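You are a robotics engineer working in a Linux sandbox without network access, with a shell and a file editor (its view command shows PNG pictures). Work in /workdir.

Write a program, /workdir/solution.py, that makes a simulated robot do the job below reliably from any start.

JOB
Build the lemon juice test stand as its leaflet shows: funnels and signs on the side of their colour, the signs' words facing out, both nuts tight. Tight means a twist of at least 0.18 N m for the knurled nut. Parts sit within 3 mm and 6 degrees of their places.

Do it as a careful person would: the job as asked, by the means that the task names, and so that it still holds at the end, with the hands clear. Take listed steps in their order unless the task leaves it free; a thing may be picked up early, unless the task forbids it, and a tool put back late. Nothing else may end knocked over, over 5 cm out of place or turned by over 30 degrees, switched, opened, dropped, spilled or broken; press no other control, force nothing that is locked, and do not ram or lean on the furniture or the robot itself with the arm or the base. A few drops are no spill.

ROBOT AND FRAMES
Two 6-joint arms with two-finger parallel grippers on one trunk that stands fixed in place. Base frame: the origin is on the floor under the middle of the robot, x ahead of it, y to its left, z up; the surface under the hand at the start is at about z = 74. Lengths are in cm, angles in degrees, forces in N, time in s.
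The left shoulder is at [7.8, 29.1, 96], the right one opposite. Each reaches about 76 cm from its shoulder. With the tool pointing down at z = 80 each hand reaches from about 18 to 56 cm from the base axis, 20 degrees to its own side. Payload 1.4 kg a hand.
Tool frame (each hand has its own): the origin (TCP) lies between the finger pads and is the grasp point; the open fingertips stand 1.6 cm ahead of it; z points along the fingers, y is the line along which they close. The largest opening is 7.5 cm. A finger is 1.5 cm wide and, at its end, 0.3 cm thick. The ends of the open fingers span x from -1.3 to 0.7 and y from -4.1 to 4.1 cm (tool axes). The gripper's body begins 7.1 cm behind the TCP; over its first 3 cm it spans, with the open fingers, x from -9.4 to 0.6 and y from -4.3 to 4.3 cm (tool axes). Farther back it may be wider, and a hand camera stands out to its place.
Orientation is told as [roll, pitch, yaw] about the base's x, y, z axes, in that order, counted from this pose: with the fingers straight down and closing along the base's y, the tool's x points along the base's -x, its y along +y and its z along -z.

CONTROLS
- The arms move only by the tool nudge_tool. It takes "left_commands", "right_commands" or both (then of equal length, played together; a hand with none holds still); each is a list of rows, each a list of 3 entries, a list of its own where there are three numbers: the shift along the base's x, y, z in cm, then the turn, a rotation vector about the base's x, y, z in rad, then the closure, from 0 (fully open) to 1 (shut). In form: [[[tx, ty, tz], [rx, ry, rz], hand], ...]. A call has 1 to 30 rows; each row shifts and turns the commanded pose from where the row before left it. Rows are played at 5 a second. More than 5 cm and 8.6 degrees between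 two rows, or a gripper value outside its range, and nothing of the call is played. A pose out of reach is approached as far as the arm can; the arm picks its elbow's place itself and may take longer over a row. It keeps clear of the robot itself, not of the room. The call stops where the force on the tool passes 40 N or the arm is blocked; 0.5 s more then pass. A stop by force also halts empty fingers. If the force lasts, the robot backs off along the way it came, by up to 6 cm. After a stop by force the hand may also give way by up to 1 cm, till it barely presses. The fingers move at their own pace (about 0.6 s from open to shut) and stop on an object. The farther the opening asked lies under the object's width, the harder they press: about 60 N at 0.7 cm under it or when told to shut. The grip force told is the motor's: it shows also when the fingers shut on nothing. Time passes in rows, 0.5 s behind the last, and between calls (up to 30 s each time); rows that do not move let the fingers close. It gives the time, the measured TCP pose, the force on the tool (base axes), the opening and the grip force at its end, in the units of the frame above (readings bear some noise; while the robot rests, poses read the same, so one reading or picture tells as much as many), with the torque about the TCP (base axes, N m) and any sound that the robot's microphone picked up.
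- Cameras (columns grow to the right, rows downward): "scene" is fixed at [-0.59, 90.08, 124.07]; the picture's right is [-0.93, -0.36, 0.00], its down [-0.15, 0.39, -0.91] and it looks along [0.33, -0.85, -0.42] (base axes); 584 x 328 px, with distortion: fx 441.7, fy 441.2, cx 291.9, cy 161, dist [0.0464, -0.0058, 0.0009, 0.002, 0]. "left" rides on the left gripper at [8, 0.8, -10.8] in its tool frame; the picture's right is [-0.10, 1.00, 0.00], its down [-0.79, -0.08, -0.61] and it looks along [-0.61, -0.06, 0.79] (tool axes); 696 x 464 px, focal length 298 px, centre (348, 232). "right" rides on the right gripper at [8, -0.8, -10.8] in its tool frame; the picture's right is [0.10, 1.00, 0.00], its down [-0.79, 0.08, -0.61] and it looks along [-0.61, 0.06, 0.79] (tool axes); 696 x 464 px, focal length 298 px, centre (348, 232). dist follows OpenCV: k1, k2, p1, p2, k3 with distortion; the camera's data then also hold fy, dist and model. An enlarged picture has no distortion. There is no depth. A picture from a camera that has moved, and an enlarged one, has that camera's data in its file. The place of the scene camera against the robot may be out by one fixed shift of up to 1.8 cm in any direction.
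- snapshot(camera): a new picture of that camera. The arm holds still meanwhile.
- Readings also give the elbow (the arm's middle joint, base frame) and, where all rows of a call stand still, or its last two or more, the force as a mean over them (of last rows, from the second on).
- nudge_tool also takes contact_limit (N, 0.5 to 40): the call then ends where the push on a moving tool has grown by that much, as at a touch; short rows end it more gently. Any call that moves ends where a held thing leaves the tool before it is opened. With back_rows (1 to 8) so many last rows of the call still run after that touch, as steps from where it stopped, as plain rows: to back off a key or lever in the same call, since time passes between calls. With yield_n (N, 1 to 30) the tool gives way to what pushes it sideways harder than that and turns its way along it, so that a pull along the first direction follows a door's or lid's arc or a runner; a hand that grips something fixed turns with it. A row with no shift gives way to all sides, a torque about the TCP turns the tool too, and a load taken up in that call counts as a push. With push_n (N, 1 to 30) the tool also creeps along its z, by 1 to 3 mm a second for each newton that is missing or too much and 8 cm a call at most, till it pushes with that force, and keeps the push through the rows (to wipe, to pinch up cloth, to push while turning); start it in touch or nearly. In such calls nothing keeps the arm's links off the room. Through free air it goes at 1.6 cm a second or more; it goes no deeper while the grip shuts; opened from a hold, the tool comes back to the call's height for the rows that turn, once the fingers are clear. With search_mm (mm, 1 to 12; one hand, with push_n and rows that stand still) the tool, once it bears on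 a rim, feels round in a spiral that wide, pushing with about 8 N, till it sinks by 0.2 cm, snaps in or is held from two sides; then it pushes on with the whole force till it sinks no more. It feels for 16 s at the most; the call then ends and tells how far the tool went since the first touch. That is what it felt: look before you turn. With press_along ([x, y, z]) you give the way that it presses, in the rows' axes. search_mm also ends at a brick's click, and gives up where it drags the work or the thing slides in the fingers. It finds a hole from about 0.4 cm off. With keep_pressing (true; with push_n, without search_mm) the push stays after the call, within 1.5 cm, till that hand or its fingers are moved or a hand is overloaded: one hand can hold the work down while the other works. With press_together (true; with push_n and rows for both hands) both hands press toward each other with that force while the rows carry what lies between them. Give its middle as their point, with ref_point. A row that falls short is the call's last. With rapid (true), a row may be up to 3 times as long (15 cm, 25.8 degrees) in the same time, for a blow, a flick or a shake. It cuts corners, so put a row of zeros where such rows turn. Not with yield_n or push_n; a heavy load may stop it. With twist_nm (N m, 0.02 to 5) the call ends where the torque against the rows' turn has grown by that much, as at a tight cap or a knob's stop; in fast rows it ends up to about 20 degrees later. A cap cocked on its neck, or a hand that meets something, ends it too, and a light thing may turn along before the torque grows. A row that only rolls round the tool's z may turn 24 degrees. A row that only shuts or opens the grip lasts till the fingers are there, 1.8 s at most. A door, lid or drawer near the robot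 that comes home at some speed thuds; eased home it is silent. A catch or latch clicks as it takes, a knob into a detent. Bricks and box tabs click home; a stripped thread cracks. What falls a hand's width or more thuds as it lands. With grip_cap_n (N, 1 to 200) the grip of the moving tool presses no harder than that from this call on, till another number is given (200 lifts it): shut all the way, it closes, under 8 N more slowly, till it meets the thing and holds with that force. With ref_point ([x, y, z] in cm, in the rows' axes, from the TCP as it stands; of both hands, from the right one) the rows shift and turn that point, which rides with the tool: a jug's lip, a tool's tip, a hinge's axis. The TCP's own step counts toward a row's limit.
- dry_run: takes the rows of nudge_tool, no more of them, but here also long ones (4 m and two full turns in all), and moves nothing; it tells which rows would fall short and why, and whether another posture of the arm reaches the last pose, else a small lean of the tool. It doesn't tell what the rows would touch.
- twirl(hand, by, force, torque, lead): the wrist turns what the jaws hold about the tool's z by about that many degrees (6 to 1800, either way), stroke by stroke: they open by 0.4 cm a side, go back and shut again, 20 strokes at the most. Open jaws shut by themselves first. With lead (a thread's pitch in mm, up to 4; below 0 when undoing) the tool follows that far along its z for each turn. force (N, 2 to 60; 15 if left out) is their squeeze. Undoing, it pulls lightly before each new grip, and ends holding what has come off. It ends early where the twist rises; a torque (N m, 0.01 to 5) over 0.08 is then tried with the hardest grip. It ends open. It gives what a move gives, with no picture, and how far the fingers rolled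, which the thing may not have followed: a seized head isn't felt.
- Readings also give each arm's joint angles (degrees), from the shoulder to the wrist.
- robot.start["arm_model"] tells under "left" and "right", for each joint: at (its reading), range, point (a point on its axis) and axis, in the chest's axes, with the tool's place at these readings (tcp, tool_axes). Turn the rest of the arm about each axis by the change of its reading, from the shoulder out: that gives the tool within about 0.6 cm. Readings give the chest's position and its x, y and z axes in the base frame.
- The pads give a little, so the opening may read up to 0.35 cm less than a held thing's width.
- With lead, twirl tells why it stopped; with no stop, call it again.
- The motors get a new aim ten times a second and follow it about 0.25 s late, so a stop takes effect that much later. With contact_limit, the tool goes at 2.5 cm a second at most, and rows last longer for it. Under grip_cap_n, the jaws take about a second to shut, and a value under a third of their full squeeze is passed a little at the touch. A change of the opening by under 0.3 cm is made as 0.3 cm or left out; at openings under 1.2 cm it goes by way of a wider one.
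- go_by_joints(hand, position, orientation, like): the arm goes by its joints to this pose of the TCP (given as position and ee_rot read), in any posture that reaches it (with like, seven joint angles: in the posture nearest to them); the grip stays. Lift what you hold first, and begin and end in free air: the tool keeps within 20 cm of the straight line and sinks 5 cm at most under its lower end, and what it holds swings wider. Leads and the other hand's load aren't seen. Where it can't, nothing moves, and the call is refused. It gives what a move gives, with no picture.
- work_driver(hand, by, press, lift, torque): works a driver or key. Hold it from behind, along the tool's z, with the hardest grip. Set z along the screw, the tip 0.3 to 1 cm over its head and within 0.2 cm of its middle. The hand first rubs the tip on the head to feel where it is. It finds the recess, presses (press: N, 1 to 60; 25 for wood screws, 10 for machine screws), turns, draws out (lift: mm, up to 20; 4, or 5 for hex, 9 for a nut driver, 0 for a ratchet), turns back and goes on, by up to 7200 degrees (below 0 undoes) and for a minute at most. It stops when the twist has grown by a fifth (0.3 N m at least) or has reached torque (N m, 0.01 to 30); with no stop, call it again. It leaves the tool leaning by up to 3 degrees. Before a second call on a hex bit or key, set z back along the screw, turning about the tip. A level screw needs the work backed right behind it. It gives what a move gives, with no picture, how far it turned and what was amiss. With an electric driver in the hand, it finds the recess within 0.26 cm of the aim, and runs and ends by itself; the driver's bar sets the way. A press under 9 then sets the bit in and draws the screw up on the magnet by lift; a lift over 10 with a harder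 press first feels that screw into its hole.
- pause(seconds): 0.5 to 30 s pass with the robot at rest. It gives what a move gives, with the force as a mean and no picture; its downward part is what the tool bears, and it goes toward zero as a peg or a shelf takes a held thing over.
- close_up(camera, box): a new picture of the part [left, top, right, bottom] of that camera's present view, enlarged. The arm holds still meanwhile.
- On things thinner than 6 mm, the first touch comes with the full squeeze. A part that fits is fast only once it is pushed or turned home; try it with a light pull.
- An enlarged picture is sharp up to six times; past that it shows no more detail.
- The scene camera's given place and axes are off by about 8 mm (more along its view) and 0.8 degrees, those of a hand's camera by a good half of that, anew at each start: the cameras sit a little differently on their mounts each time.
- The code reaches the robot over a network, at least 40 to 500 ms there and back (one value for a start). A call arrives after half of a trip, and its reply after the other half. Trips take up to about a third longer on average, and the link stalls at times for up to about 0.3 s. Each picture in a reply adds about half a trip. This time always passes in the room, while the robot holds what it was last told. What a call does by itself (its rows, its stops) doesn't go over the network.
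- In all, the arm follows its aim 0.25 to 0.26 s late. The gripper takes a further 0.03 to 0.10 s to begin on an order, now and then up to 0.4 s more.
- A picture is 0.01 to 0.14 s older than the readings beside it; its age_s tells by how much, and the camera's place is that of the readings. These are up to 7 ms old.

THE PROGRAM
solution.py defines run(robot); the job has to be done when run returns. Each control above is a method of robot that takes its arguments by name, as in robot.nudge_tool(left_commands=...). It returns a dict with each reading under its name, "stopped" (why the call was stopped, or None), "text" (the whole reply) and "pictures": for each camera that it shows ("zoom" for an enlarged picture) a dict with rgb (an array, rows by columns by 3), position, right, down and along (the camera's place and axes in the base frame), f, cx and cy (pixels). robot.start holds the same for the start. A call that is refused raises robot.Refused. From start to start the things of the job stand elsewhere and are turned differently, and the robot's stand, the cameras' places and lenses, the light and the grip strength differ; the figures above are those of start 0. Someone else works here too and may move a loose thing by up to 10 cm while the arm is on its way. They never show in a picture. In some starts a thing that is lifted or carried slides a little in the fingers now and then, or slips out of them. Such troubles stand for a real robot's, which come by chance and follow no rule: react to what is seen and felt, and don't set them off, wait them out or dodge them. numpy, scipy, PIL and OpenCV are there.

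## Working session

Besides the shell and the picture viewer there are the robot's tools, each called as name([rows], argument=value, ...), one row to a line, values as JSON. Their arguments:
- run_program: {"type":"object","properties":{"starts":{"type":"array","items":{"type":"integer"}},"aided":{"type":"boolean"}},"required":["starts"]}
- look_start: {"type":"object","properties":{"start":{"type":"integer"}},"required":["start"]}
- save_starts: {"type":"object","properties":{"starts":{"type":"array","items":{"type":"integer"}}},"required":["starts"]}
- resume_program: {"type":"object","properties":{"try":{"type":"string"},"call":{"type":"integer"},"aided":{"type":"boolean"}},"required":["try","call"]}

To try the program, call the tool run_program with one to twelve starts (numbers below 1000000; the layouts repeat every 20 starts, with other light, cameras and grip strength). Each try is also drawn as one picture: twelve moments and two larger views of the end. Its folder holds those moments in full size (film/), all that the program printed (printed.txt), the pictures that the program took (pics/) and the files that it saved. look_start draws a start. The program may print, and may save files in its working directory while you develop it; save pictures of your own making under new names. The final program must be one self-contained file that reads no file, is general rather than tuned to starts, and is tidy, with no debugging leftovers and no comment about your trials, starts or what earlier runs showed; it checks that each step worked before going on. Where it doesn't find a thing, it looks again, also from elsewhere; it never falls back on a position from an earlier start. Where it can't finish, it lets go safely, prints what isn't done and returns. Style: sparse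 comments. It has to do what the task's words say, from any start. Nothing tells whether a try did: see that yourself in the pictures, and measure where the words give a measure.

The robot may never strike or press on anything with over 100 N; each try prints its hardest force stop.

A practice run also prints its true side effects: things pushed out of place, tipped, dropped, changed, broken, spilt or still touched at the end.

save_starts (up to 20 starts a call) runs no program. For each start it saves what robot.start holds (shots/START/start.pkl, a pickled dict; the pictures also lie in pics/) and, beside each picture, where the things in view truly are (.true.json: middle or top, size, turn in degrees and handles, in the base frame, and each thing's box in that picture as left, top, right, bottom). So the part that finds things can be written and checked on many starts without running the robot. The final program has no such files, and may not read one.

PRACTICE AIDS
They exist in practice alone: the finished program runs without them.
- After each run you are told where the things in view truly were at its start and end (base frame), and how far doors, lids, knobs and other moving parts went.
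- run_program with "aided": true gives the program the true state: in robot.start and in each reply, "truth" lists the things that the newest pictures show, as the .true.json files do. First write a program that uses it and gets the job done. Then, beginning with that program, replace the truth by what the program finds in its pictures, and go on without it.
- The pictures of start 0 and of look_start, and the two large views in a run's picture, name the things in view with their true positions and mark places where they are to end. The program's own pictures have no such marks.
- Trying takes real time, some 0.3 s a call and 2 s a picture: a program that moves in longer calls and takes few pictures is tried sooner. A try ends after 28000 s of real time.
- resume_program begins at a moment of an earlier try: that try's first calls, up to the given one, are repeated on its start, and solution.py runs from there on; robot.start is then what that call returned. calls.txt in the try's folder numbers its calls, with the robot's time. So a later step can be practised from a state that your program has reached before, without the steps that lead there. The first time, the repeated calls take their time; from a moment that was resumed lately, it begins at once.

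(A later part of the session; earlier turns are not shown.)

```bash
cd /workdir && cat src/e_room.py src/h_plan.py
```

```text
# ---------------------------------------------------------------- keeping clear of things

BODY = [(block((-30, 16.6), (-42, 42), (60, 88)), np.eye(4)), (drum((4, 60), (4, 140)), np.eye(4))]
BODY += [(drum((6.5, 60), (6.5, 100)), shift(6, y)) for y in (-30, 30)]
LINK_SIZES = [5.5, 4.2, 4.0, 4.0, 4.0, 4.2, 4.5]
TIP_ALLOWANCE = 0.8
TRAVEL_GAP = 2.5


def walls(right, left):
    return [(block((-40, 130), ys, (60, 170)), np.eye(4)) for ys in ((right - 30, right), (left, left + 30))]


class Room:
    """What is known to stand where, and ways for an arm through it."""

    def __init__(self, robot):
        self.robot = robot
        self.arms = left, right = [Arm(robot, "left"), Arm(robot, "right")]
        left.mate, right.mate = right, left
        self.parts = []
        self.walls = walls(-43, 43)
        self.fixtures = [(block((18, 100), (-70, 70), (60, 89)), np.eye(4))]

    def holder(self, part):
        return next((arm for arm in self.arms if arm.load and arm.load[0] is part), None)

    def solids(self, without=()):
        return [s for p in self.parts if p not in without and not self.holder(p) for s in p.solids()]

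    @staticmethod
    def balls(arm, q, opening, load=None):
        elbow, pitch, wrist, tool = (shift(*arm.errors[6:9]) @ T for T in chain(arm.side, q + arm.errors[:6]))
        hand = hand_balls(arm.side, opening)
        centres = [elbow[:, None, :3, 3], apply(pitch, grid([0], [0], (0, -7, -14, -21))), wrist[:, None, :3, 3],
                   apply(elbow, [[0, 0, -8]]), apply(tool, hand[:, :3])]
        radii = [LINK_SIZES, hand[:, 3] - TIP_ALLOWANCE * hand[:, 4]]
        if load:
            part, held = load
            centres.append(apply(tool @ held, part.shape.skin))
            radii.append(np.zeros(len(part.shape.skin)))
        return np.concatenate(centres, 1), np.concatenate(radii)

    def gaps(self, arm, q, opening, load=None, without=(), partner=False):
        """For each posture the gap to each thing, counted up to 4 cm."""
        centres, radii = self.balls(arm, np.atleast_2d(q), opening, load)
        found = [(centres[..., 2] - TABLE - radii).min(1)]
        for solid, T in self.solids(without) + self.fixtures + self.walls + BODY:
            found.append((solid.gap(T, centres, radii + 4) - radii).min(1))
        if partner:
            mate = arm.mate
            there, sizes = self.balls(mate, mate.q[None], mate.opening, mate.load)
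            mine, theirs = (np.r_[:len(LINK_SIZES), len(LINK_SIZES):n:3] for n in (centres.shape[1], len(sizes)))
            found.append((norm(centres[:, mine, None] - there[0, theirs]) - radii[mine, None] - sizes[theirs]).min((1, 2)) - 2)
        return np.minimum(np.stack(found, 1), 4)

    def clearance(self, *posture, **options):
        return self.gaps(*posture, **options).min(1)

    def lifted(self, arm, q, height):
        """The posture about so much higher, drawn back as far as reach demands."""
        T = arm.tool_at(q)
        back = np.radians(q[0])
        ways = arm.joints(shift(*-np.outer([np.cos(back), np.sin(back)], np.arange(0, 20, 2)), height) @ T)
        good = leeway(ways) > 1
        return ways[good.argmax()] if good.any() else None

    def route(self, arm, goal):
        def gaps(q):
            return self.gaps(arm, q, arm.opening, arm.load, partner=True)

        def detours():
            heights = (3, 6, 10, 15, 21)
            ups = [[[]] + [[q] for q in (self.lifted(arm, end, h) for h in heights) if q is not None]
                   for end in (arm.q, goal)]
            plain = [(a, b) for a in ups[0] for b in ups[1]]
            yield sorted((a + b for a, b in plain), key=length)
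            rng = np.random.default_rng(1)
            places = shift(*rng.uniform([24, -10, 94], [46, 42, 112], (400, 3)).T * [[1], [arm.side], [1]])
            vias = arm.joints(places @ pointing(rng.uniform(-60, 60, 400), rng.uniform(0, 45, 400)))
            vias = vias[leeway(vias) > 2]
            vias = vias[gaps(vias).min(1) > TRAVEL_GAP]
            picks = [plain[i] for i in rng.integers(len(plain), size=len(vias))]
            yield sorted((a + [via] + b for via, (a, b) in zip(vias, picks)), key=length)

        def length(vias):
            return np.abs(np.diff([arm.q, *vias, goal], axis=0)).max(1).sum()

        ends = gaps(np.array([arm.q, goal]))
        ends = np.minimum(ends, np.maximum(ends.min(1, keepdims=True), 0.8))
        for group in detours():
            for vias in group:
                corners = np.array([arm.q, *vias, goal])
                q = np.vstack([np.linspace(a, b, int(np.abs(b - a).max() / 2) + 2) for a, b in zip(corners, corners[1:])])
                s = np.r_[0, np.cumsum(norm(np.diff(arm.tool_at(q)[:, :3, 3], axis=0)))][:, None]
                need = np.minimum(np.minimum(ends[0] + 0.2 * s, ends[1] + 0.2 * (s[-1] - s)), TRAVEL_GAP) - 0.3
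                if (gaps(q[::4]) > need[::4]).all() and (gaps(q) > need).all():
                    return corners[1:]
        raise NoWay("no free way for the arm")

    def travel(self, arm, goal):
        if not np.isfinite(goal).all():
            raise NoWay("a pose is out of reach")
        if np.abs(goal - arm.q).max() > 0.5:
            reply = arm.follow(self.route(arm, goal), 2.4 if arm.load else 3.0)
            if reply["stopped"] or np.abs(goal - arm.q).max() > 5:
                raise Trouble(reply["stopped"] or "the arm did not get there")

    def park(self, arm):
        postures = np.array([[swing * arm.side, -5, 92, 80, 0, swing * arm.side] for swing in (16, 8, 0)], float)
        goal = postures[np.argmax(self.clearance(arm, postures, arm.opening) > TRAVEL_GAP)]
        if np.abs(goal - arm.q).max() > 4:
            self.travel(arm, goal)

    def look(self, arm, points=None):
        """A picture; with points, an enlarged one of the region they span."""
        hands = [s for a in self.arms for s in hand_solids(a.tool, a.width)]
        box = None
        if points is not None:
            seen = apply(inv(arm.tool @ arm.camera_mount()), points)
            uv = seen[:, :2] / np.maximum(seen[:, 2:], 1) * 298 + [348, 232]
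            half = np.clip((np.ptp(uv, axis=0) / [1.5, 1]).max() / 2 + 12, 42, 232) * np.array([1.5, 1])
            middle = np.clip((uv.min(0) + uv.max(0)) / 2, half, [696, 464] - half)
            if half[1] < 200:
                box = [int(round(v)) for v in (*(middle - half), *(middle + half))]
        if box is None:
            return View(self.robot.snapshot(camera=arm.name)["pictures"][arm.name], arm, hands)
        return View(self.robot.close_up(camera=arm.name, box=box)["pictures"]["zoom"], arm, hands)

    def viewpoints(self, arm, point, distances, count=1500, tilts=(-8, 48), partner=False):
        """Free postures whose camera has the point in the clear upper part of its picture."""
        rng = np.random.default_rng(0)
        bearing = np.degrees(np.arctan2(point[1] - 30 * arm.side, point[0] - 6))
        R = pointing(bearing + rng.uniform(-65, 65, count), rng.uniform(*tilts, count))
        R = R @ turn(X, rng.uniform(-15, 15, count))
        ray = turn(Y, rng.uniform(-14, 14, count)) @ turn(X, rng.uniform(17, 25, count))
        seen = (R @ arm.camera_mount() @ ray @ shift(z=rng.uniform(*distances, count)))[:, :3, 3]
        q = arm.joints(shift(*(point - seen).T) @ R)
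        q = q[(leeway(q) > 3) & (np.abs(q[:, 0]) < 85) & (q[:, 1] > -40)]
        return q[self.clearance(arm, q, arm.opening, arm.load, partner=partner) > TRAVEL_GAP] if len(q) else q


# ---------------------------------------------------------------- choosing grasps

TILTS = (-30, -15, 0, 7, 14, 21, 28, 35, 42, 49, 56, 63)
BACK_OFF, STAND_OFF = 4.0, 9.0
AIR = (shift(*np.transpose([(31, 0, 101), (37, 0, 105)]))[:, None] @ np.block([
    [Rotation.random(2500, random_state=0).as_matrix(), np.zeros((2500, 3, 1))],
    [np.zeros((2500, 1, 3)), np.ones((2500, 1, 1))]])).reshape(-1, 4, 4)


class Grasp:
    """A tool pose in a part's frame, the opening to come with, and the width between the pads."""

    def __init__(self, pose, opening, width, cost=0.0):
        self.pose, self.opening, self.width, self.cost = pose, opening, width, cost


def pinch(x, y, tips, depth, heading, tilt):
    """The tool pose with the fingertips down at the height tips, and their last stretch centred on x, y."""
    face = grid(np.arange(-3, 0.61, 0.05), [0], np.arange(-1, 1.61, 0.05))
    face = apply(pointing(0, tilt), face[face[:, 0] >= finger_back(face[:, 2])])
    low = face[:, 2].min()
    ahead = face[face[:, 2] < low + depth, 0].mean() if tilt else 0.0
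    return standing(x, y, tips, heading) @ shift(-ahead, 0, -low) @ pointing(0, tilt)


def make_grasps():
    def family(places, tips, depth, opening, width, cost=0.0, tilts=TILTS, best=None):
        level = {tilt: pinch(0, 0, tips, depth, 0, tilt) for tilt in tilts}
        return [Grasp(standing(x, y, 0, heading) @ level[tilt], opening, width, cost + (best is not None) * max(0, (best or 0) - tilt) / 10)
                for x, y, heading in places for tilt in tilts]

    def centred(step, first=0):
        return [(0, 0, heading) for heading in range(first, 360, step)]

    rim = [(4.08 * np.sin(np.radians(a)), -4.08 * np.cos(np.radians(a)), a + side)
           for a in range(45, 316, 15) for side in (0, 180)]
    along = [(x, 0, heading) for x in (-1.6, 0, 1.6) for heading in (0, 180)]
    by_foot = [Grasp(shift(z=4.6) @ turn(Y, 180) @ g.pose, g.opening, g.width)
               for g in family(along, 3.1, 1.5, 2.2, 0.4, tilts=(0, 21, 42, 49))]
    return dict(
        sign=family(centred(180, 90), 2.3, 1.8, 7.5, 5.6) + family(centred(180), 2.7, 1.8, 2.2, 0.4, 1.5) + by_foot,
        glass=family(centred(15), 4.8, 1.8, 6.4, 4.3) + family(centred(15), 6.3, 1.3, 6.4, 4.35, 2.0, (56, 63, 67)),
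        post=family(centred(90), 7.5, 1.8, 3.8, 1.8),
        bridge=family(centred(180, 90), 0.3, 0.9, 7.5, 6.9, tilts=TILTS[2:]),
        nut=family(centred(15), 0.3, 1.2, 4.4, 2.55),
        funnel=family(rim, 4.55, 0.8, 2.2, 0.45, 1.0, TILTS[1:]) + family([(0, -5.8, 90)], 4.0, 1.4, 3.2, 1.4, 0, TILTS[4:], 35)
        + family([(0, -5.8, 270)], 4.0, 1.4, 3.2, 1.4, 0.5, TILTS[2:8], 35),
        sieve=family(centred(90), 1.6, 1.4, 3.2, 1.36),
        cone=family(centred(30, 15), 1.15, 1.0, 6.6, 4.65))


def make_pinch_lines():
    """Ways to pinch a part that lies anyhow: a frame whose y is the line of closing, the width, how far the tips may pass it."""
    def across(z, width, reach, step=15, first=0):
        return [(standing(0, 0, z, heading), width, reach) for heading in range(first, 360, step)]

    def by_faces(places, width, reach):
        return [(place @ turn(X, way), width, reach) for place in places for way in (-90, 90)]

    return dict(
        sign=across(2.3, 5.6, 0.9, 180, 90) + across(2.3, 0.4, 0.6, 180),
        glass=across(3.6, 4.1, 1.0),
        post=across(6.2, 1.8, 0.9, 90),
        bridge=across(0.6, 5.6, 0.9, 180) + by_faces(shift(0, [-1.5, 1.5], 0.6), 1.2, 0.9),
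        nut=across(0.9, 2.5, 0.7),
        funnel=across(0.9, 3.66, 0.8),
        sieve=across(2.4, 1.36, 0.6, 90) + by_faces(turn(Z, np.arange(0, 360, 15)) @ shift(3.3, 0, 0.65), 1.3, 0.8),
        cone=across(1.3, 4.7, 0.9))


def make_peeks(face):
    """Poses, in a part's frame, for an empty hand whose camera is to look along the z of one of its faces."""
    mount, found = nominal_mount(0), []
    for heading, slant, roll in itertools.product(range(0, 360, 45), (10, 28), range(0, 360, 45)):
        camera = face @ turn(Z, heading) @ turn(X, slant) @ turn(Z, roll) @ shift(z=-18) @ turn(X, -22)
        found.append(Grasp(camera @ inv(mount), FULL_OPENING, FULL_OPENING))
    return found


GRASPS, PINCH_LINES = make_grasps(), make_pinch_lines()
PEEKS = dict(cone=make_peeks(np.eye(4)), sign=make_peeks(shift(z=2.3) @ turn(X, -90)))


def rescue_grasps(part):
    """Grasps from above for a part that has fallen over."""
    found = []
    for line, width, reach in PINCH_LINES[part.kind]:
        T = part.pose @ line
        closing = T[:3, 1].copy()
        level = np.cross(closing, [0, 0, 1]) + [1e-6, 0, 0]
        T[:3, :3] = np.column_stack([level, closing, np.cross(level, closing)]) / [norm(level), 1, norm(level)]
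        reach = min(reach, T[2, 3] - TABLE - abs(closing[2]) * (width / 2 + 1) - 0.12)
        balls = hand_balls(0, width + 0.8)
        for tilt in TILTS if reach > 0 else ():
            pose = inv(part.pose) @ T @ pinch(0, 0, -reach, 2 * reach, 0, tilt)
            gaps = [solid.distance(apply(pose, balls[:, :3])) - balls[:, 3] for solid in part.shape.solids]
            if np.min(gaps) > 0.1:
                found.append(Grasp(pose, min(width + 2, FULL_OPENING), width, 1 + 4 * abs(closing[2])))
    return found


def effort(arm, tools, moves, easy_tilt=50):
    """How awkward these tool poses are, with the moves (lift, back) that go with them; inf where out of reach."""
    q = arm.joints(tools)
    room = leeway(q)
    able = room > 1
    for lift, back in moves:
        room[able] = np.minimum(room[able], leeway(arm.joints(shift(z=lift) @ tools[able] @ shift(z=-back))))
    tilt = 180 - lean_of(tools)
    cost = 4 / np.maximum(room, 1) + (tilt / easy_tilt) ** 2 + (q[..., 4] / 60) ** 2 + (q[..., 5] / 150) ** 2 + (q[..., 0] / 90) ** 4
    cost += (np.maximum(56 - q[..., 2], 0) / 12) ** 2
    return np.where(room > 1.5, cost, np.inf)


def alike(tools, tool):
    return (norm(tools[..., :3, 3] - tool[:3, 3]) < 3) & ((tools[..., :3, :3] * tool[:3, :3]).sum((-1, -2)) > 2.95)


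def passing_costs(givers, takers):
    """For each pair of grasps the cost of handing over from one to the other; inf where the hands would touch."""
    def gaps(holding, coming):
        balls = np.array([np.vstack([hand_balls(0, g.opening) - [0, 0, back, 0, 0] for back in (0, 1.5, 4, STAND_OFF)]
                                    + [hand_balls(0, g.width)]) for g in coming])
        points = apply(np.array([g.pose for g in coming]), balls[..., :3])
        sizes = balls[..., 3] + 1.0 * (1 - balls[..., 4])
        return np.array([np.min([solid.distance(apply(inv(T), points)) - sizes
                                 for solid, T in hand_solids(g.pose, g.width) + [(CAMERA, g.pose)]], (0, 2)) for g in holding])

    gap = np.minimum(gaps(givers, takers), gaps(takers, givers).T)
    facing = np.array([g.pose[:3, 2] for g in givers]) @ np.array([g.pose[:3, 2] for g in takers]).T
    return np.where(gap > 0.45, 5 + facing + 0.7 / np.maximum(gap, 0.1), np.inf)


def meeting(room, part, arm, grasp, offers):
    """A pose in the air at which one arm holds the part and the other has one of the offered poses at it."""
    poses, moves = AIR @ shift(z=-part.shape.height / 2), [(0, STAND_OFF)]
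    cost = effort(arm, poses @ grasp.pose, moves, 120)
    poses, cost = poses[np.isfinite(cost)], cost[np.isfinite(cost)]
    cost = cost[:, None] + effort(arm.mate, poses[:, None] @ np.array([g.pose for g in offers]), moves, 120)
    for hand, tool in part.setbacks:
        tools = poses[:, None] @ (grasp.pose if hand is arm else np.array([g.pose for g in offers]))
        cost += 3 * alike(tools, tool)
    for n, k in zip(*np.unravel_index(np.argsort(cost, axis=None)[:min(40, np.isfinite(cost).sum())], cost.shape)):
        gap, balls = 4, []
        for hand, g in ((arm, grasp), (arm.mate, offers[k])):
            q = hand.joints(poses[n] @ g.pose @ shift(z=[0, -STAND_OFF]))
            gap = min(gap, room.clearance(hand, q, g.opening, without=[part]).min())
            balls.append(room.balls(hand, q[:1], g.opening))
        (a, size_a), (b, size_b) = balls
        apart, links = norm(a[0, :, None] - b[0]) - size_a[:, None] - size_b, len(LINK_SIZES)
        if gap > TRAVEL_GAP and min(apart[:links].min(), apart[:, :links].min()) > 3:
            return poses[n], offers[k]
    return None


class Planner:
    """Seeks the easiest way to take a part to one of the goals, by way of the table or the other hand if need be.

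    A hold is an arm with a grasp; cost rates each hold at each pose: the part's own, the goals and the stops."""

    def __init__(self, room, part, goals):
        self.room, self.part, self.holder = room, part, room.holder(part)
        self.grasps = list(GRASPS[part.kind])
        if self.holder:
            self.grasps.append(Grasp(inv(self.holder.load[1]), self.holder.grasp.opening, self.holder.grasp.width))
        elif lean_of(part.pose) > 6:
            self.grasps += rescue_grasps(part)
        self.held, self.own = np.array([g.pose for g in self.grasps]), np.array([g.cost for g in self.grasps])
        self.moves, self.checked, self.meetings = [(lift_for(part), 0), (0, BACK_OFF)], set(), {}
        self.poses, self.first_stop = np.array([part.pose, *goals]), 1 + len(goals)
        self.poses[0, 2, 3] += max(TABLE - corners_of(part)[:, 2].min(), 0)
        self.cost = self.rate(self.poses)
        self.passing = np.full((2, len(self.grasps), len(self.grasps)), np.inf)

    def rate(self, poses):
        tools = poses[:, None] @ self.held
        cost = np.stack([effort(arm, tools, self.moves) + self.own / 2 for arm in self.room.arms], 1)
        for arm, tool in self.part.setbacks:
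            cost[:, self.room.arms.index(arm)] += 3 * alike(tools, tool)
        return cost

    def cheapest(self, changes):
        """The best series of steps (how, pose's index, arm, grasp), each but the last leading to a new hold."""
        cost, count = self.cost, len(self.grasps)
        have = cost[0].copy()
        if self.holder:
            have[:] = np.inf
            have[self.room.arms.index(self.holder), -1] = 0
        trails = {hold: [] if self.holder else [("pick", 0, *hold)] for hold in np.ndindex(have.shape)}
        best = np.inf, []
        for left in range(changes, -1, -1):
            total = have + cost[1:self.first_stop]
            n, a, g = np.unravel_index(total.argmin(), total.shape)
            if total[n, a, g] < best[0]:
                best = total[n, a, g], trails[a, g] + [("seat", n + 1, a, g)]
            if not left:
                return best
            put = (have + cost).reshape(len(cost), -1)
            put[:self.first_stop] = np.inf
            by_table, by_air = put.min(1)[:, None, None] + cost + 3, (have[:, :, None] + self.passing)[::-1]
            further = {}
            for a, g in trails:
                n, giver = by_table[:, a, g].argmin(), by_air[a, :, g].argmin()
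                if by_table[n, a, g] < by_air[a, giver, g]:
                    before = divmod(put[n].argmin(), count)
                    further[a, g] = trails[before] + [("table", n, *before), ("pick", n, a, g)]
                else:
                    further[a, g] = trails[1 - a, giver] + [("air", giver, a, g)]
            have, trails = np.minimum(by_table.min(0), by_air.min(1)), further
            have[:, len(GRASPS[self.part.kind]):] = np.inf

    def holds_up(self, how, n, a, g):
        """Strikes what would touch something in this step; tells if there was nothing new to check."""
        arm = self.room.arms[a]
        if how == "air":
            if (n, a, g) not in self.meetings:
                self.meetings[n, a, g] = meeting(self.room, self.part, arm.mate, self.grasps[n], [self.grasps[g]])
            if self.meetings[n, a, g] is None:
                self.passing[1 - a, n, g] = np.inf
            return self.meetings[n, a, g] is not None
        if (n, a) in self.checked:
            return True
        self.checked.add((n, a))
        height = DEPTH[self.part.kind] + 0.3 if 0 < n < self.first_stop else self.part.shape.height / 2
        cameras, others = (self.poses[n] @ self.held @ arm.mount)[:, :3, 3], self.room.solids([self.part])
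        for spot in apply(self.poses[n], ring(1.5, height, 4)):
            self.cost[n, a] += ~Eye(shift(*spot)).sees(cameras, others)
        least = np.where(np.arange(len(self.grasps)) < len(GRASPS[self.part.kind]), 0.85, 0.5)
        for opening in {grasp.opening for grasp in self.grasps}:
            for lift, back in [(0, 0)] + self.moves:
                which = np.flatnonzero(np.isfinite(self.cost[n, a]) & [grasp.opening == opening for grasp in self.grasps])
                if len(which):
                    q = arm.joints(shift(z=lift) @ self.poses[n] @ self.held[which] @ shift(z=-back))
                    self.cost[n, a, which[self.room.clearance(arm, q, opening, without=[self.part]) < least[which]]] = np.inf
        return False

    def search(self, changes):
        while True:
            total, steps = self.cheapest(changes)
            if all([self.holds_up(*step) for step in steps]):
                return total, steps

    def steps(self):
        """A list of (how, arm, grasp, the part's pose)."""
        if self.part.kind == "nut":
            self.cost[1:] += (180 - lean_of(self.poses[1:, None] @ self.held))[:, None] / 4
        total, steps = self.search(0)
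        stops = free_poses(self.room, self.part) if total > 5 and self.part.kind != "sign" else []
        if stops:
            self.poses, self.cost = np.vstack([self.poses, stops]), np.vstack([self.cost, self.rate(np.array(stops))])
            total, steps = self.search(2)
        standard = len(GRASPS[self.part.kind])
        usable = [standard] if self.holder else np.flatnonzero(np.isfinite(self.cost[0]).any(0))
        for givers in (usable, np.arange(standard)):
            if total > (8 if self.part.kind == "sign" or givers is usable else 100) and len(givers):
                self.passing[:, givers, :standard] = passing_costs([self.grasps[g] for g in givers], self.grasps[:standard])
                total, steps = self.search(4)
        if not steps:
            raise NoWay(f"no grasp gets the {self.part.name} to its place")
        self.total = total #dev
        return [(how, self.room.arms[a], self.grasps[g], self.meetings[n, a, g][0] if how == "air" else self.poses[n])
                for how, n, a, g in steps]


def lift_for(part):
    return dict(sign=3.0, post=3.6).get(part.kind, max(2.5, DEPTH[part.kind] + 1.4))


def turned(pose, period, step=15):
    return [pose @ turn(Z, angle) for angle in np.arange(0, 360, period or step)]


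def free_poses(room, part, margin=2.2, keep_out=(), count=14):
    """Free places on the table for a part, well spread, in many headings."""
    front, _, right, left = room.table
    places = grid(np.arange(max(front, 22), 60, 1.5), np.arange(right, left, 1.5), [TABLE])
    yaws = np.arange(0, 360, 15) + yaw_of(part.pose)
    long = part.kind == "bridge"
    outline = grid(np.arange(-14, 15, 2), (-2.8, 0, 2.8), [0]) if long else ring(part.shape.radius, 0, 12)
    outline = np.vstack([outline, np.zeros(3)])
    poses = standing(*places.T[:, :, None], yaws[:12] if long else yaws[:1]).reshape(-1, 4, 4)
    points = apply(poses, outline)
    gap = np.minimum(points[..., 0] - front + 1.0, np.minimum(points[..., 1] - right, left - points[..., 1]) - 3).min(1)
    for solid, T in room.solids([part]) + room.fixtures + list(keep_out):
        points[..., 2] = np.clip(apply(T, solid.corners)[:, 2].mean(), TABLE, TABLE + 5)
        gap = np.minimum(gap, solid.gap(T, points, 5).min(1))
        poses, points, gap = poses[gap > margin], points[gap > margin], gap[gap > margin]
    worth = gap - 0.15 * np.abs(poses[:, 0, 3] - 35) - 0.06 * np.abs(poses[:, 1, 3])
    found = []
    while len(found) < count * (4 if long else 1) and np.isfinite(worth).any():
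        found.append(poses[worth.argmax()])
        d = step_to(found[-1], poses)
        worth[(norm(d[:, :2]) < 6) & (np.abs(d[:, 5]) < 20)] = -np.inf
    return [T for pose in found for T in turned(pose, 180 * long)]
```

```bash
cd /workdir && cat src/j_hands.py
```

```text
# ---------------------------------------------------------------- taking and placing

GRIP_FORCE = dict(sign=25, glass=14, post=30, bridge=30, nut=25, funnel=30, sieve=25, cone=20)
# How far a part is inside what takes it.
DEPTH = dict(sign=1.0, glass=0.7, post=1.6, bridge=2.2, nut=0.4, funnel=2.4, sieve=1.0, cone=2.8)
# For each try at a seat: how far to aim beyond it, as the camera looks, and how far to swing the part's ends.
ASIDE = ((0.05, 0), (0.03, 0), (0.15, 0), (0.03, 0), (-0.09, 0), (0.03, 0.1), (0.03, -0.1), (0.25, 0), (-0.19, 0))


def in_the_way(room, *parts):
    held = [s for arm in room.arms if arm.load and arm.load[0] not in parts for s in arm.load[0].solids(arm.tool @ arm.load[1])]
    return room.solids(parts) + held


def fit_resting(room, part, views, sideways=0.3, turning=1.5, guess=None, vertical=0.12):
    shape, guess = part.shape, part.shape.levelled(part.pose if guess is None else guess)
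    angles = np.array([0.4, 0.4, turning])
    if lean_of(guess) > 1:
        levers = [norm(np.delete(apply(inv(shape.middle), shape.corners), axis, 1)).max() for axis in (X, Y, Z)]
        angles = np.maximum(np.minimum(np.degrees(sideways / np.array(levers)), 10), [0, 0, turning])
    spread = spread_in(guess @ shape.middle, guess, np.r_[0, 0, 0, angles * [1, 1, shape.period > 0]])
    spread[:3, :3] = np.diag([sideways, sideways, vertical])
    fit = Fit(shape, guess, spread, views, in_the_way(room, part))
    say('    see', part.name, round(fit.match, 2), round(fit.weakest, 2), fit.count, step_to(guess, fit.pose)) #dev
    return fit


def fit_held(room, arm, views, looseness=1.0):
    """Updates how the part lies in the hand, trying also whether it has slid."""
    part, held = arm.load
    tool, others = arm.tool, in_the_way(room, part)

    def fit_within(*sigmas):
        return Fit(part.shape, tool @ held, spread_in(tool, tool @ held, np.array(sigmas)), views, others)

    fit = fit_within(*looseness * np.array([0.12, 0.04, 0.12, 0.8, 1.5, 0.8]))
    for sigmas in ((0.5, 0.08, 0.6, 1.5, 4.5, 1.5), (0.7, 0.12, 0.9, 3, 14, 3)):
        slid = fit_within(*sigmas)
        if slid.worth > fit.worth + 0.12 * fit.good:
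            fit = slid
            fit.slid = True #dev
        if fit.good:
            arm.load = part, inv(tool) @ fit.pose
            break
    say('    held', part.name, round(fit.match, 2), round(fit.weakest, 2), fit.count, step_to(held, inv(tool) @ fit.pose), 'SLID' * hasattr(fit, 'slid')) #dev
    return fit


def look_at_held(room, arm, looseness=1.0):
    return fit_held(room, arm, [room.look(arm, corners_of(arm.load[0], arm.tool @ arm.load[1]))], looseness)


def close_on(arm, part, grasp, pose):
    held = inv(arm.tool) @ pose
    arm.grip(0, GRIP_FORCE[part.kind])
    say('    width', arm.width) #dev
    if not max(grasp.width - 0.6, 0.4 * grasp.width) < arm.width < grasp.width + 0.4:
        arm.grip(grasp.opening)
        arm.line(arm.tool @ shift(z=-BACK_OFF))
        raise Trouble(f"the fingers missed the {part.name}")
    arm.load, arm.grasp = (part, shift(y=-(held @ grasp.pose)[1, 3]) @ held), grasp


def look_round(room, part, place, closely=False):
    """Pictures of a place from three sides, keeping clear of all that may lie about it."""
    arm = min(room.arms, key=lambda arm: (bool(arm.load), -arm.side * place[Y]))
    column = drum((13, 0), (13, max(corners_of(part)[:, 2].max() - TABLE, 5)))
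    views, fixtures = [], room.fixtures
    room.fixtures = fixtures + [(column, standing(*part.pose[:2, 3]))]
    try:
        room.park(arm.mate)
        q = room.viewpoints(arm, place, (24, 50) if closely else (32, 58), 4000, partner=True)
        eyes = (arm.tool_at(q) @ arm.mount)[:, :3, 3]
        sight = place - eyes
        slope = np.degrees(np.arcsin(-sight[:, 2] / norm(sight)))
        cost = np.abs(slope - 60) + norm(sight) + 60 * ~Eye(shift(*place)).sees(eyes, room.solids([part]))
        for bearing in np.array([-45, 0, 45]) * arm.side:
            turned_off = np.abs(np.degrees(np.arctan2(sight[:, 1], sight[:, 0])) - bearing)
            for k in np.argsort(cost + turned_off)[:3]:
                with contextlib.suppress(NoWay):
                    room.travel(arm, q[k])
                    size = norm(part.shape.body - part.shape.middle[:3, 3]).max() + 2.5
                    views.append(room.look(arm, place + size * np.vstack([np.eye(3), -np.eye(3)]) if closely else None))
                    break
            cost = cost + 40 * (norm(eyes - eyes[k]) < 8) if len(q) else cost
    finally:
        room.fixtures = fixtures
    return views


def likeliest(room, part, views, guesses):
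    """The best score, for colour, edges and firm rest, that the part gets at a guess or anywhere else, and the pose."""
    shape, votes = part.shape, colour_votes(room, part, views)

    def rated(guess, least_colour=-1.0):
        fit = fit_resting(room, part, views, 0.4, dict(sieve=25, cone=9).get(part.kind, 2), guess, 0.3)
        colour, skin = max(votes(apply(fit.pose, shape.body)).mean(), least_colour), apply(fit.pose, shape.skin)
        low = skin[:, 2].min() - TABLE
        afloat = max(-low, min(low, *(solid.gap(T, skin, 3).min() for solid, T in room.solids([part]))))
        score = 0.5 * colour + fit.worth * min(1, fit.count / 60) - 0.3 * np.clip(afloat - 0.35, 0, 1)
        say('      like', round(colour, 2), round(afloat, 2), round(score, 2), (fit.pose @ shape.middle)[:3, 3], round(lean_of(fit.pose))) #dev
        return score, shape.levelled(fit.pose)

    anyhow = tumbled(votes, shape, room.table, 8)
    lying = [laid_down(shape, T) for T in anyhow if corners_of(part, T)[:, 2].min() < TABLE + 1.5]
    found = [rated(T, 0.3) for T in guesses] + [rated(T) for T in tumbled(votes, shape, room.table, 3, True) + anyhow + lying]
    score, pose = max(found, key=lambda option: option[0])
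    found += [rated(T) for T in (pose, overturned(shape, pose), laid_down(shape, pose), laid_down(shape, overturned(shape, pose)))]
    return max(found, key=lambda option: option[0] + 0.05 * (lean_of(option[1]) < 1))


def find_again(room, part, *guesses):
    """Seeks a part, however it may lie: round its last place, then all over the table. Gives the wide views of it."""
    front, _, right, left = room.table
    last, guesses = np.r_[(part.pose @ part.shape.middle)[:2, 3], TABLE + 3], [part.pose, *guesses]
    elsewhere, found = grid((front + 12, front + 40), np.linspace(right + 20, left - 20, 3), [TABLE + 3]), []
    for place in [last, *sorted(elsewhere, key=lambda place: norm(place - last))]:
        views = look_round(room, part, place)
        score, pose = likeliest(room, part, views, guesses) if views else (0, None)
        if score > 0.6:
            close = look_round(room, part, (pose @ part.shape.middle)[:3, 3], closely=True) or views
            score, pose = likeliest(room, part, close, [pose])
            found.append((score, pose, views, close))
            say('    found again', part.name, round(score, 2), (pose @ part.shape.middle)[:3, 3], round(lean_of(pose))); truth(part.kind) #dev
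            if score > 0.87:
                break
    score, pose, views, close = max(found, key=lambda option: option[0], default=(0, None, None, None))
    if score < 0.75:
        raise Lost(f"the {part.name} is not to be found")
    if norm(step_to(part.pose, pose)) > 10 or lean_of(pose) > 6:
        part.keyed = part.kind not in ("sign", "cone")
    if part.kind == "sign" and not part.keyed:
        pose, part.keyed = read_sign(max(close, key=lambda view: abs(apply(inv(pose), view.eye)[Y])), pose)
    part.pose = part.shape.levelled(overturned(part.shape, pose) if part.kind == "bridge" and lean_of(pose) > 90 else pose)
    return views


def pick(room, arm, part, grasp):
    """Takes the part and lifts it, unless a closer look calls for another plan."""
    room.park(arm.mate)
    arm.opening = grasp.opening
    room.travel(arm, arm.joints(part.pose @ grasp.pose @ shift(z=-BACK_OFF)))
    view = room.look(arm, np.vstack([corners_of(part, shift(d, d) @ part.pose) for d in (-0.7, 0.7)]))
    fit = fit_resting(room, part, [view], 0.4, 3 if part.keyed and part.kind == "cone" else dict(sieve=25, cone=9).get(part.kind, 3))
    if not fit.good:
        raise Astray(f"the {part.name} is not where it was")
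    pose = fit.pose
    if part.kind == "sign" and abs(apply(inv(pose), view.eye)[Y]) > 5:
        pose, read = read_sign(view, pose)
        part.keyed |= read
    change = step_to(part.pose, pose)
    part.pose = part.shape.levelled(pose)
    if norm(change[3:]) > (6 if lean_of(part.pose) < 1 else 15) or norm(change[:3]) > 1.2:
        return
    tool = part.pose @ grasp.pose
    arm.follow(np.vstack([arm.straight(A, B) for A, B in ((arm.tool, tool @ shift(z=-3)), (tool @ shift(z=-3), tool))]), 1.0)
    say('    came', step_to(arm.tool, tool)) #dev
    arm.trim(tool, np.eye(4), 0.08, 4)
    for _ in range(2):
        if not -0.25 < arm.tool[2, 3] - tool[2, 3] < 0.15:
            arm.sink(arm.tool[2, 3] - tool[2, 3], np.eye(4))
            say('    sank', step_to(arm.tool, tool)) #dev
    if np.ptp(corners_of(part)[:, 2]) < 0.9:
        arm.sink(arm.tool[2, 3] - tool[2, 3] + 0.4, np.eye(4))
        say('    touched', step_to(arm.tool, tool)) #dev
    close_on(arm, part, grasp, part.pose)
    look_at_held(room, arm)
    arm.line(shift(z=lift_for(part)) @ arm.tool)
    look_at_held(room, arm, 0.6)


def hand_over(room, part, taker, grasp, pose):
    giver = taker.mate
    room.park(taker)
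    room.travel(giver, giver.joints(pose @ inv(giver.load[1])))
    look_at_held(room, giver, 0.7)
    pose, taker.opening = giver.tool @ giver.load[1], grasp.opening
    room.travel(taker, taker.joints(pose @ grasp.pose @ shift(z=-STAND_OFF)))
    try:
        for back, doubt in ((3.5, 0.5), (1.5, 0.15), (0, 0.1)):
            view = room.look(taker, np.vstack([corners_of(part, shift(d, d, d) @ pose) for d in (-doubt, doubt)]))
            view.hands = hand_solids(taker.tool, taker.width) + hand_solids(pose @ inv(giver.load[1]), giver.width)
            fit = Fit(part.shape, pose, doubt * np.array([1, 1, 1, 4, 4, 4]), [view])
            say('    offered', round(fit.match, 2), round(fit.weakest, 2), fit.count, step_to(pose, fit.pose)) #dev
            if fit.match < 0.47 and back > 1:
                raise Trouble(f"the {part.name} can't be made out in the other hand")
            pose = fit.pose if fit.match > 0.47 else pose
            taker.line(pose @ grasp.pose @ shift(z=-back), 0.8)
            say('    came', step_to(taker.tool, pose @ grasp.pose @ shift(z=-back))) #dev
        close_on(taker, part, grasp, pose)
    except Trouble:
        taker.line(pose @ grasp.pose @ shift(z=-STAND_OFF))
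        raise
    giver.load = None
    giver.grip(giver.grasp.opening)
    giver.line(giver.tool @ shift(z=-STAND_OFF))
    look_at_held(room, taker, 1.5)


def show_to_mate(room, arm):
    """Shows the other hand what the part's outline leaves open: a cone's square socket, or a sign's words."""
    (part, held), viewer = arm.load, arm.mate
    found = meeting(room, part, arm, Grasp(inv(held), arm.grasp.opening, arm.grasp.width), PEEKS[part.kind])
    if not found:
        raise Trouble(f"the {part.name} can't be brought into view")
    pose, peek = found
    part.setbacks += [(arm, pose @ inv(held)), (viewer, pose @ peek.pose)]
    room.park(viewer)
    room.travel(arm, arm.joints(pose @ inv(held)))
    look_at_held(room, arm, 0.7)
    pose = arm.tool @ arm.load[1]
    room.travel(viewer, viewer.joints(pose @ peek.pose))
    view = room.look(viewer, np.vstack([corners_of(part, shift(d, d, d) @ pose) for d in (-1, 1)]))
    pose = Fit(part.shape, pose, [0.6, 0.6, 0.6, 2, 2, 2], [view]).pose
    if part.kind == "sign":
        proper, part.keyed = read_sign(view, pose)
    else:
        options = pose @ turn(Z, [0, 30, 60])
        matches = [Fit(SHAPES["socket"], T, [0.04] * 3 + [1.5] * 3, [view], search=False).match for T in options]
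        say('    socket', np.array(matches)) #dev
        proper, part.keyed = options[np.argmax(matches)], max(matches) > sorted(matches)[1] + 0.2
    arm.load = part, arm.load[1] @ inv(pose) @ proper


def let_go(room, arm, goal):
    part, held = arm.load
    arm.relax()
    part.pose, arm.load = upright(arm.tool @ held), None
    arm.grip(arm.grasp.opening)
    arm.line(arm.tool @ shift(z=-BACK_OFF))
    settled = shift(z=goal[2, 3] - part.pose[2, 3]) @ part.pose
    view = room.look(arm, np.vstack([corners_of(part), corners_of(part, settled)]))
    fit = max((fit_resting(room, part, [view], guess=T) for T in (settled, part.pose)), key=lambda fit: fit.worth)
    if not fit.good:
        raise Astray(f"the {part.name} has not stayed where it was put")
    part.pose = fit.pose


def fit_support(room, support, views, shape=None, apart=(), looseness=1.0):
    guess = upright(support.pose) if looseness >= 1 else support.pose
    fit = Fit(shape or support.shape, guess, np.array([0.25, 0.25, 0.2, 0.6, 0.6, 0.7]) * looseness, views,
              in_the_way(room, support, *apart))
    say('    base', support.name, round(fit.match, 2), round(fit.weakest, 2), fit.count, step_to(support.pose, fit.pose)) #dev
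    if fit.good:
        support.pose = fit.pose
    return fit


def aim(room, arm, seat, yaw, looseness=0.3):
    """Looks at the held part and its seat together; gives the pose that the part is to have."""
    part, held = arm.load
    if part.kind == "bridge":
        posts = [seat.below("post", s) for s in (-1, 1)]
        views = [room.look(arm)] + [room.look(arm, apply(post.pose, ring(3, POST_TOP))) for post in posts]
        fit_held(room, arm, views, looseness)
        fit = fit_support(room, seat.support, views, SHAPES["frame"], posts, max(looseness, 0.4))
    else:
        views = [room.look(arm)] if seat.support.kind in ("slab", "bridge") else []
        views.append(room.look(arm, np.vstack([corners_of(part, arm.tool @ held), corners_of(part, seat.pose())])))
        fit_held(room, arm, views[-1:], looseness)
        fit = fit_support(room, seat.support, views, looseness=max(looseness, 0.4))
    if looseness > 1 and not fit.good:
        raise Unseen(f"the {seat.support.name} can't be made out")
    return seat.pose() @ turn(Z, yaw)


def insert(room, arm, seat, goal):
    """Lowers the held part into its seat; after a miss it aims anew, and later a little aside."""
    part = arm.load[0]
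    depth, yaw = DEPTH[part.kind], yaw_of(inv(seat.pose()) @ goal)
    radius, entered = part.shape.radius if part.shape.period else 0.1, min(0.4, depth / 2)

    def tool_for(height):
        return shift(z=height) @ goal @ inv(arm.load[1])

    def height():
        return (arm.tool @ arm.load[1])[2, 3] - goal[2, 3]

    def askew():
        return step_to(arm.tool @ arm.load[1], goal)[5] * bool(part.shape.period)

    def press_home():
        arm.line(moved(arm.tool @ arm.load[1], [0, 0, -height() - 0.2, 0, 0, askew()]) @ inv(arm.load[1]), 0.6, free=False)
        say('    down', step_to(goal, arm.tool @ arm.load[1])) #dev
        if height() > 0.15:
            arm.wiggle(3, arm.load[1])

    room.park(arm.mate)
    room.travel(arm, arm.joints(tool_for(depth + 1.4)))
    beyond = 0.0
    for attempt, (ahead, twist) in enumerate(ASIDE):
        if attempt % 3 == 0:
            arm.line(tool_for(depth + 1.4), 0.6, free=False)
            goal = aim(room, arm, seat, yaw, 1.5)
        arm.line(tool_for(depth + 0.35), 0.8, free=not attempt)
        say('    came', step_to(goal, arm.tool @ arm.load[1])) #dev
        arm.trim(shift(z=depth) @ goal, arm.load[1], 0.07, 3, radius)
        goal = aim(room, arm, seat, yaw)
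        sight = goal[:3, 3] + [0, 0, depth] - (arm.tool @ arm.mount)[:3, 3]
        sight /= norm(sight[:2])
        target = moved(goal, [*(ahead + beyond) * sight[:2], depth - 0.05, 0, 0, np.degrees(twist / max(radius, 2))])
        arm.trim(target, arm.load[1], radius=radius)
        if height() > depth + 0.6:
            arm.sink(height() - depth - 0.25, arm.load[1])
            arm.trim(target, arm.load[1], tries=4, radius=radius)
        arm.sink(height() - depth + 0.6, arm.load[1])
        say('    probe', depth, step_to(goal, arm.tool @ arm.load[1])) #dev
        if height() > depth - entered:
            arm.wiggle(2.5, arm.load[1])
            say('    wiggle', step_to(goal, arm.tool @ arm.load[1])) #dev
        if height() < depth - entered:
            press_home()
        goal = aim(room, arm, seat, yaw)
        say('    seen', step_to(goal, arm.tool @ arm.load[1]), round(beyond, 2)) #dev
        truth(part.kind) #dev
        if height() < (0.8 if part.kind == "post" else min(0.3, depth / 2.5)):
            if part.kind in ("funnel", "sieve") and abs(askew()) > 2:
                press_home()
            return
        # A part that stands on the rim has a known height, which tells how far along the line of sight it is.
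        if abs(height() - depth) < 0.25:
            beyond = float(np.clip(0.8 * (height() - depth) / min(sight[Z], -0.3), -0.25, 0.35))
        arm.line(shift(z=depth + 0.8 - height()) @ arm.tool, 0.5, free=False)
    raise Trouble(f"the {part.name} does not go in")


def set_down(room, arm, pose):
    room.park(arm.mate)
    room.travel(arm, arm.joints(shift(z=2.5) @ pose @ inv(arm.load[1])))
    look_at_held(room, arm, 0.7)
    arm.line(shift(z=0.3) @ pose @ inv(arm.load[1]), 0.7)
    arm.line(shift(z=-0.3) @ pose @ inv(arm.load[1]), 0.5, free=False)
    say('    set', step_to(pose, arm.tool @ arm.load[1])) #dev
    let_go(room, arm, pose)


# ---------------------------------------------------------------- the nuts

PITCH, THREAD, NUT_OPENING, TIGHTENING = 0.1, 0.6, 5.4, 0.35


def widest_sweep(room, nut):
    """The arm, the hold and the headings with which a nut can be turned farthest at a stroke."""
    headings, options = np.arange(-140, 141, 10.0), []
    for arm, tilt in itertools.product(room.arms, range(0, 50, 7)):
        hold = pinch(0, 0, 0.55, 1.0, 0, tilt)
        able = np.ones(len(headings), bool)
        for height in (-THREAD, 3.0):
            q = arm.joints(standing(*nut.pose[:2, 3], nut.pose[2, 3] + height, headings) @ hold)
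            able &= leeway(q) > 4
        able[able] = room.clearance(arm, q[able], NUT_OPENING, without=[nut]) > 1 if able.any() else False
        labels, count = ndimage.label(able)
        for run in (headings[labels == k + 1] for k in range(count)):
            span = min(np.ptp(run), 180)
            options.append((span - 1.5 * tilt, arm, hold, run.mean() + span / 2, span))
    if not options or max(option[4] for option in options) < 30:
        raise NoWay("the nut is out of reach")
    return max(options, key=lambda option: option[0])[1:]


def swing(arm, nut, hold, start, end, speed, press=0.0, **options):
    """Swings the hand round the nut's axis; gives the heading reached and the reply."""
    headings = np.linspace(start, end, int(abs(end - start) / 4) + 2)
    heights = nut.pose[2, 3] + np.minimum(headings - start, 0) * PITCH / 360
    path = arm.timed(arm.joints(standing(*nut.pose[:2, 3], heights, headings) @ hold)[1:], speed)
    push = np.array([arm.bracing(np.array([0, 0, -press]), np.eye(4), q) for q in path])
    reply = arm.send(arm.with_lead(path) + push, **options)
    return end + wrap(yaw_of(arm.tool @ inv(hold)) - end), reply


def screw_on(room, seat):
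    """Runs a nut down its stud stroke by stroke, then tightens it."""
    nut = seat.part
    arm, hold, start, span = widest_sweep(room, nut)

    def gap():
        views = [room.look(arm), room.look(arm, corners_of(nut))]
        fit_support(room, seat.support, views)
        fit = fit_resting(room, nut, views[1:])
        if not fit.good or norm(step_to(seat.pose(), fit.pose)[:2]) > 0.7:
            raise Trouble("the nut is not on its stud")
        nut.pose = upright(fit.pose)
        truth('nut') #dev
        return step_to(seat.pose(), nut.pose)[Z] + THREAD

    def come():
        arm.opening = NUT_OPENING
        room.travel(arm, arm.joints(standing(*nut.pose[:3, 3] + [0, 0, 3], start) @ hold))
        gap()
        arm.line(standing(*nut.pose[:3, 3], start) @ hold)

    def grip(force):
        for _ in range(3):
            arm.grip(0, force)
            if abs(arm.width - 2.4) < 0.3:
                return
            say('   MISSED', arm.width) #dev
            arm.grip(NUT_OPENING)
            arm.line(shift(z=3) @ arm.tool)
            come()
        raise Trouble("the fingers miss the nut")

    def stroke(left):
        """Turns the nut and swings back; tells if it met a stop."""
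        force, speed = (28, 3) if left < 0.15 else (15, 5)
        grip(force)
        heading, reply = swing(arm, nut, hold, start, start - span, speed, 1.5 * (left > THREAD - 0.15), twist_nm=0.2)
        if not reply["stopped"]:
            idling.append(reply[arm.name + "_torque"][Z])
        say('   stroke', round(start - heading), arm.width, reply[arm.name + '_torque']) #dev
        arm.relax()
        arm.grip(NUT_OPENING)
        nut.pose = shift(z=(heading - start) * PITCH / 360) @ nut.pose
        swing(arm, nut, hold, heading, start, 5)
        return bool(reply["stopped"])

    def tighten():
        """Turns in short steps till the wrist reads enough more than it did while the nut ran free."""
        grip(60)
        heading, torque = start, 0
        while torque < TIGHTENING and heading > start - span + 6:
            _, reply = swing(arm, nut, hold, heading, heading - 6, 1.5)
            heading -= 6
            torque = reply[arm.name + "_torque"][Z] - np.median(idling)
            say('   tighten', start - heading, round(torque, 2), arm.width); truth('nut') #dev
        arm.relax()
        arm.grip(NUT_OPENING)
        return torque >= TIGHTENING

    idling = [0.1]
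    room.park(arm.mate)
    come()
    for count in range(int(360 * 10 / span)):
        if count % 3 == 0:
            left = gap()
            say('   gap', left) #dev
        if stroke(left - count % 3 * span * PITCH / 360) and gap() < 0.15:
            if tighten():
                arm.line(shift(z=3) @ arm.tool)
                return
            swing(arm, nut, hold, yaw_of(arm.tool @ inv(hold)), start, 5)
    raise Trouble("the nut does not get tight")
```

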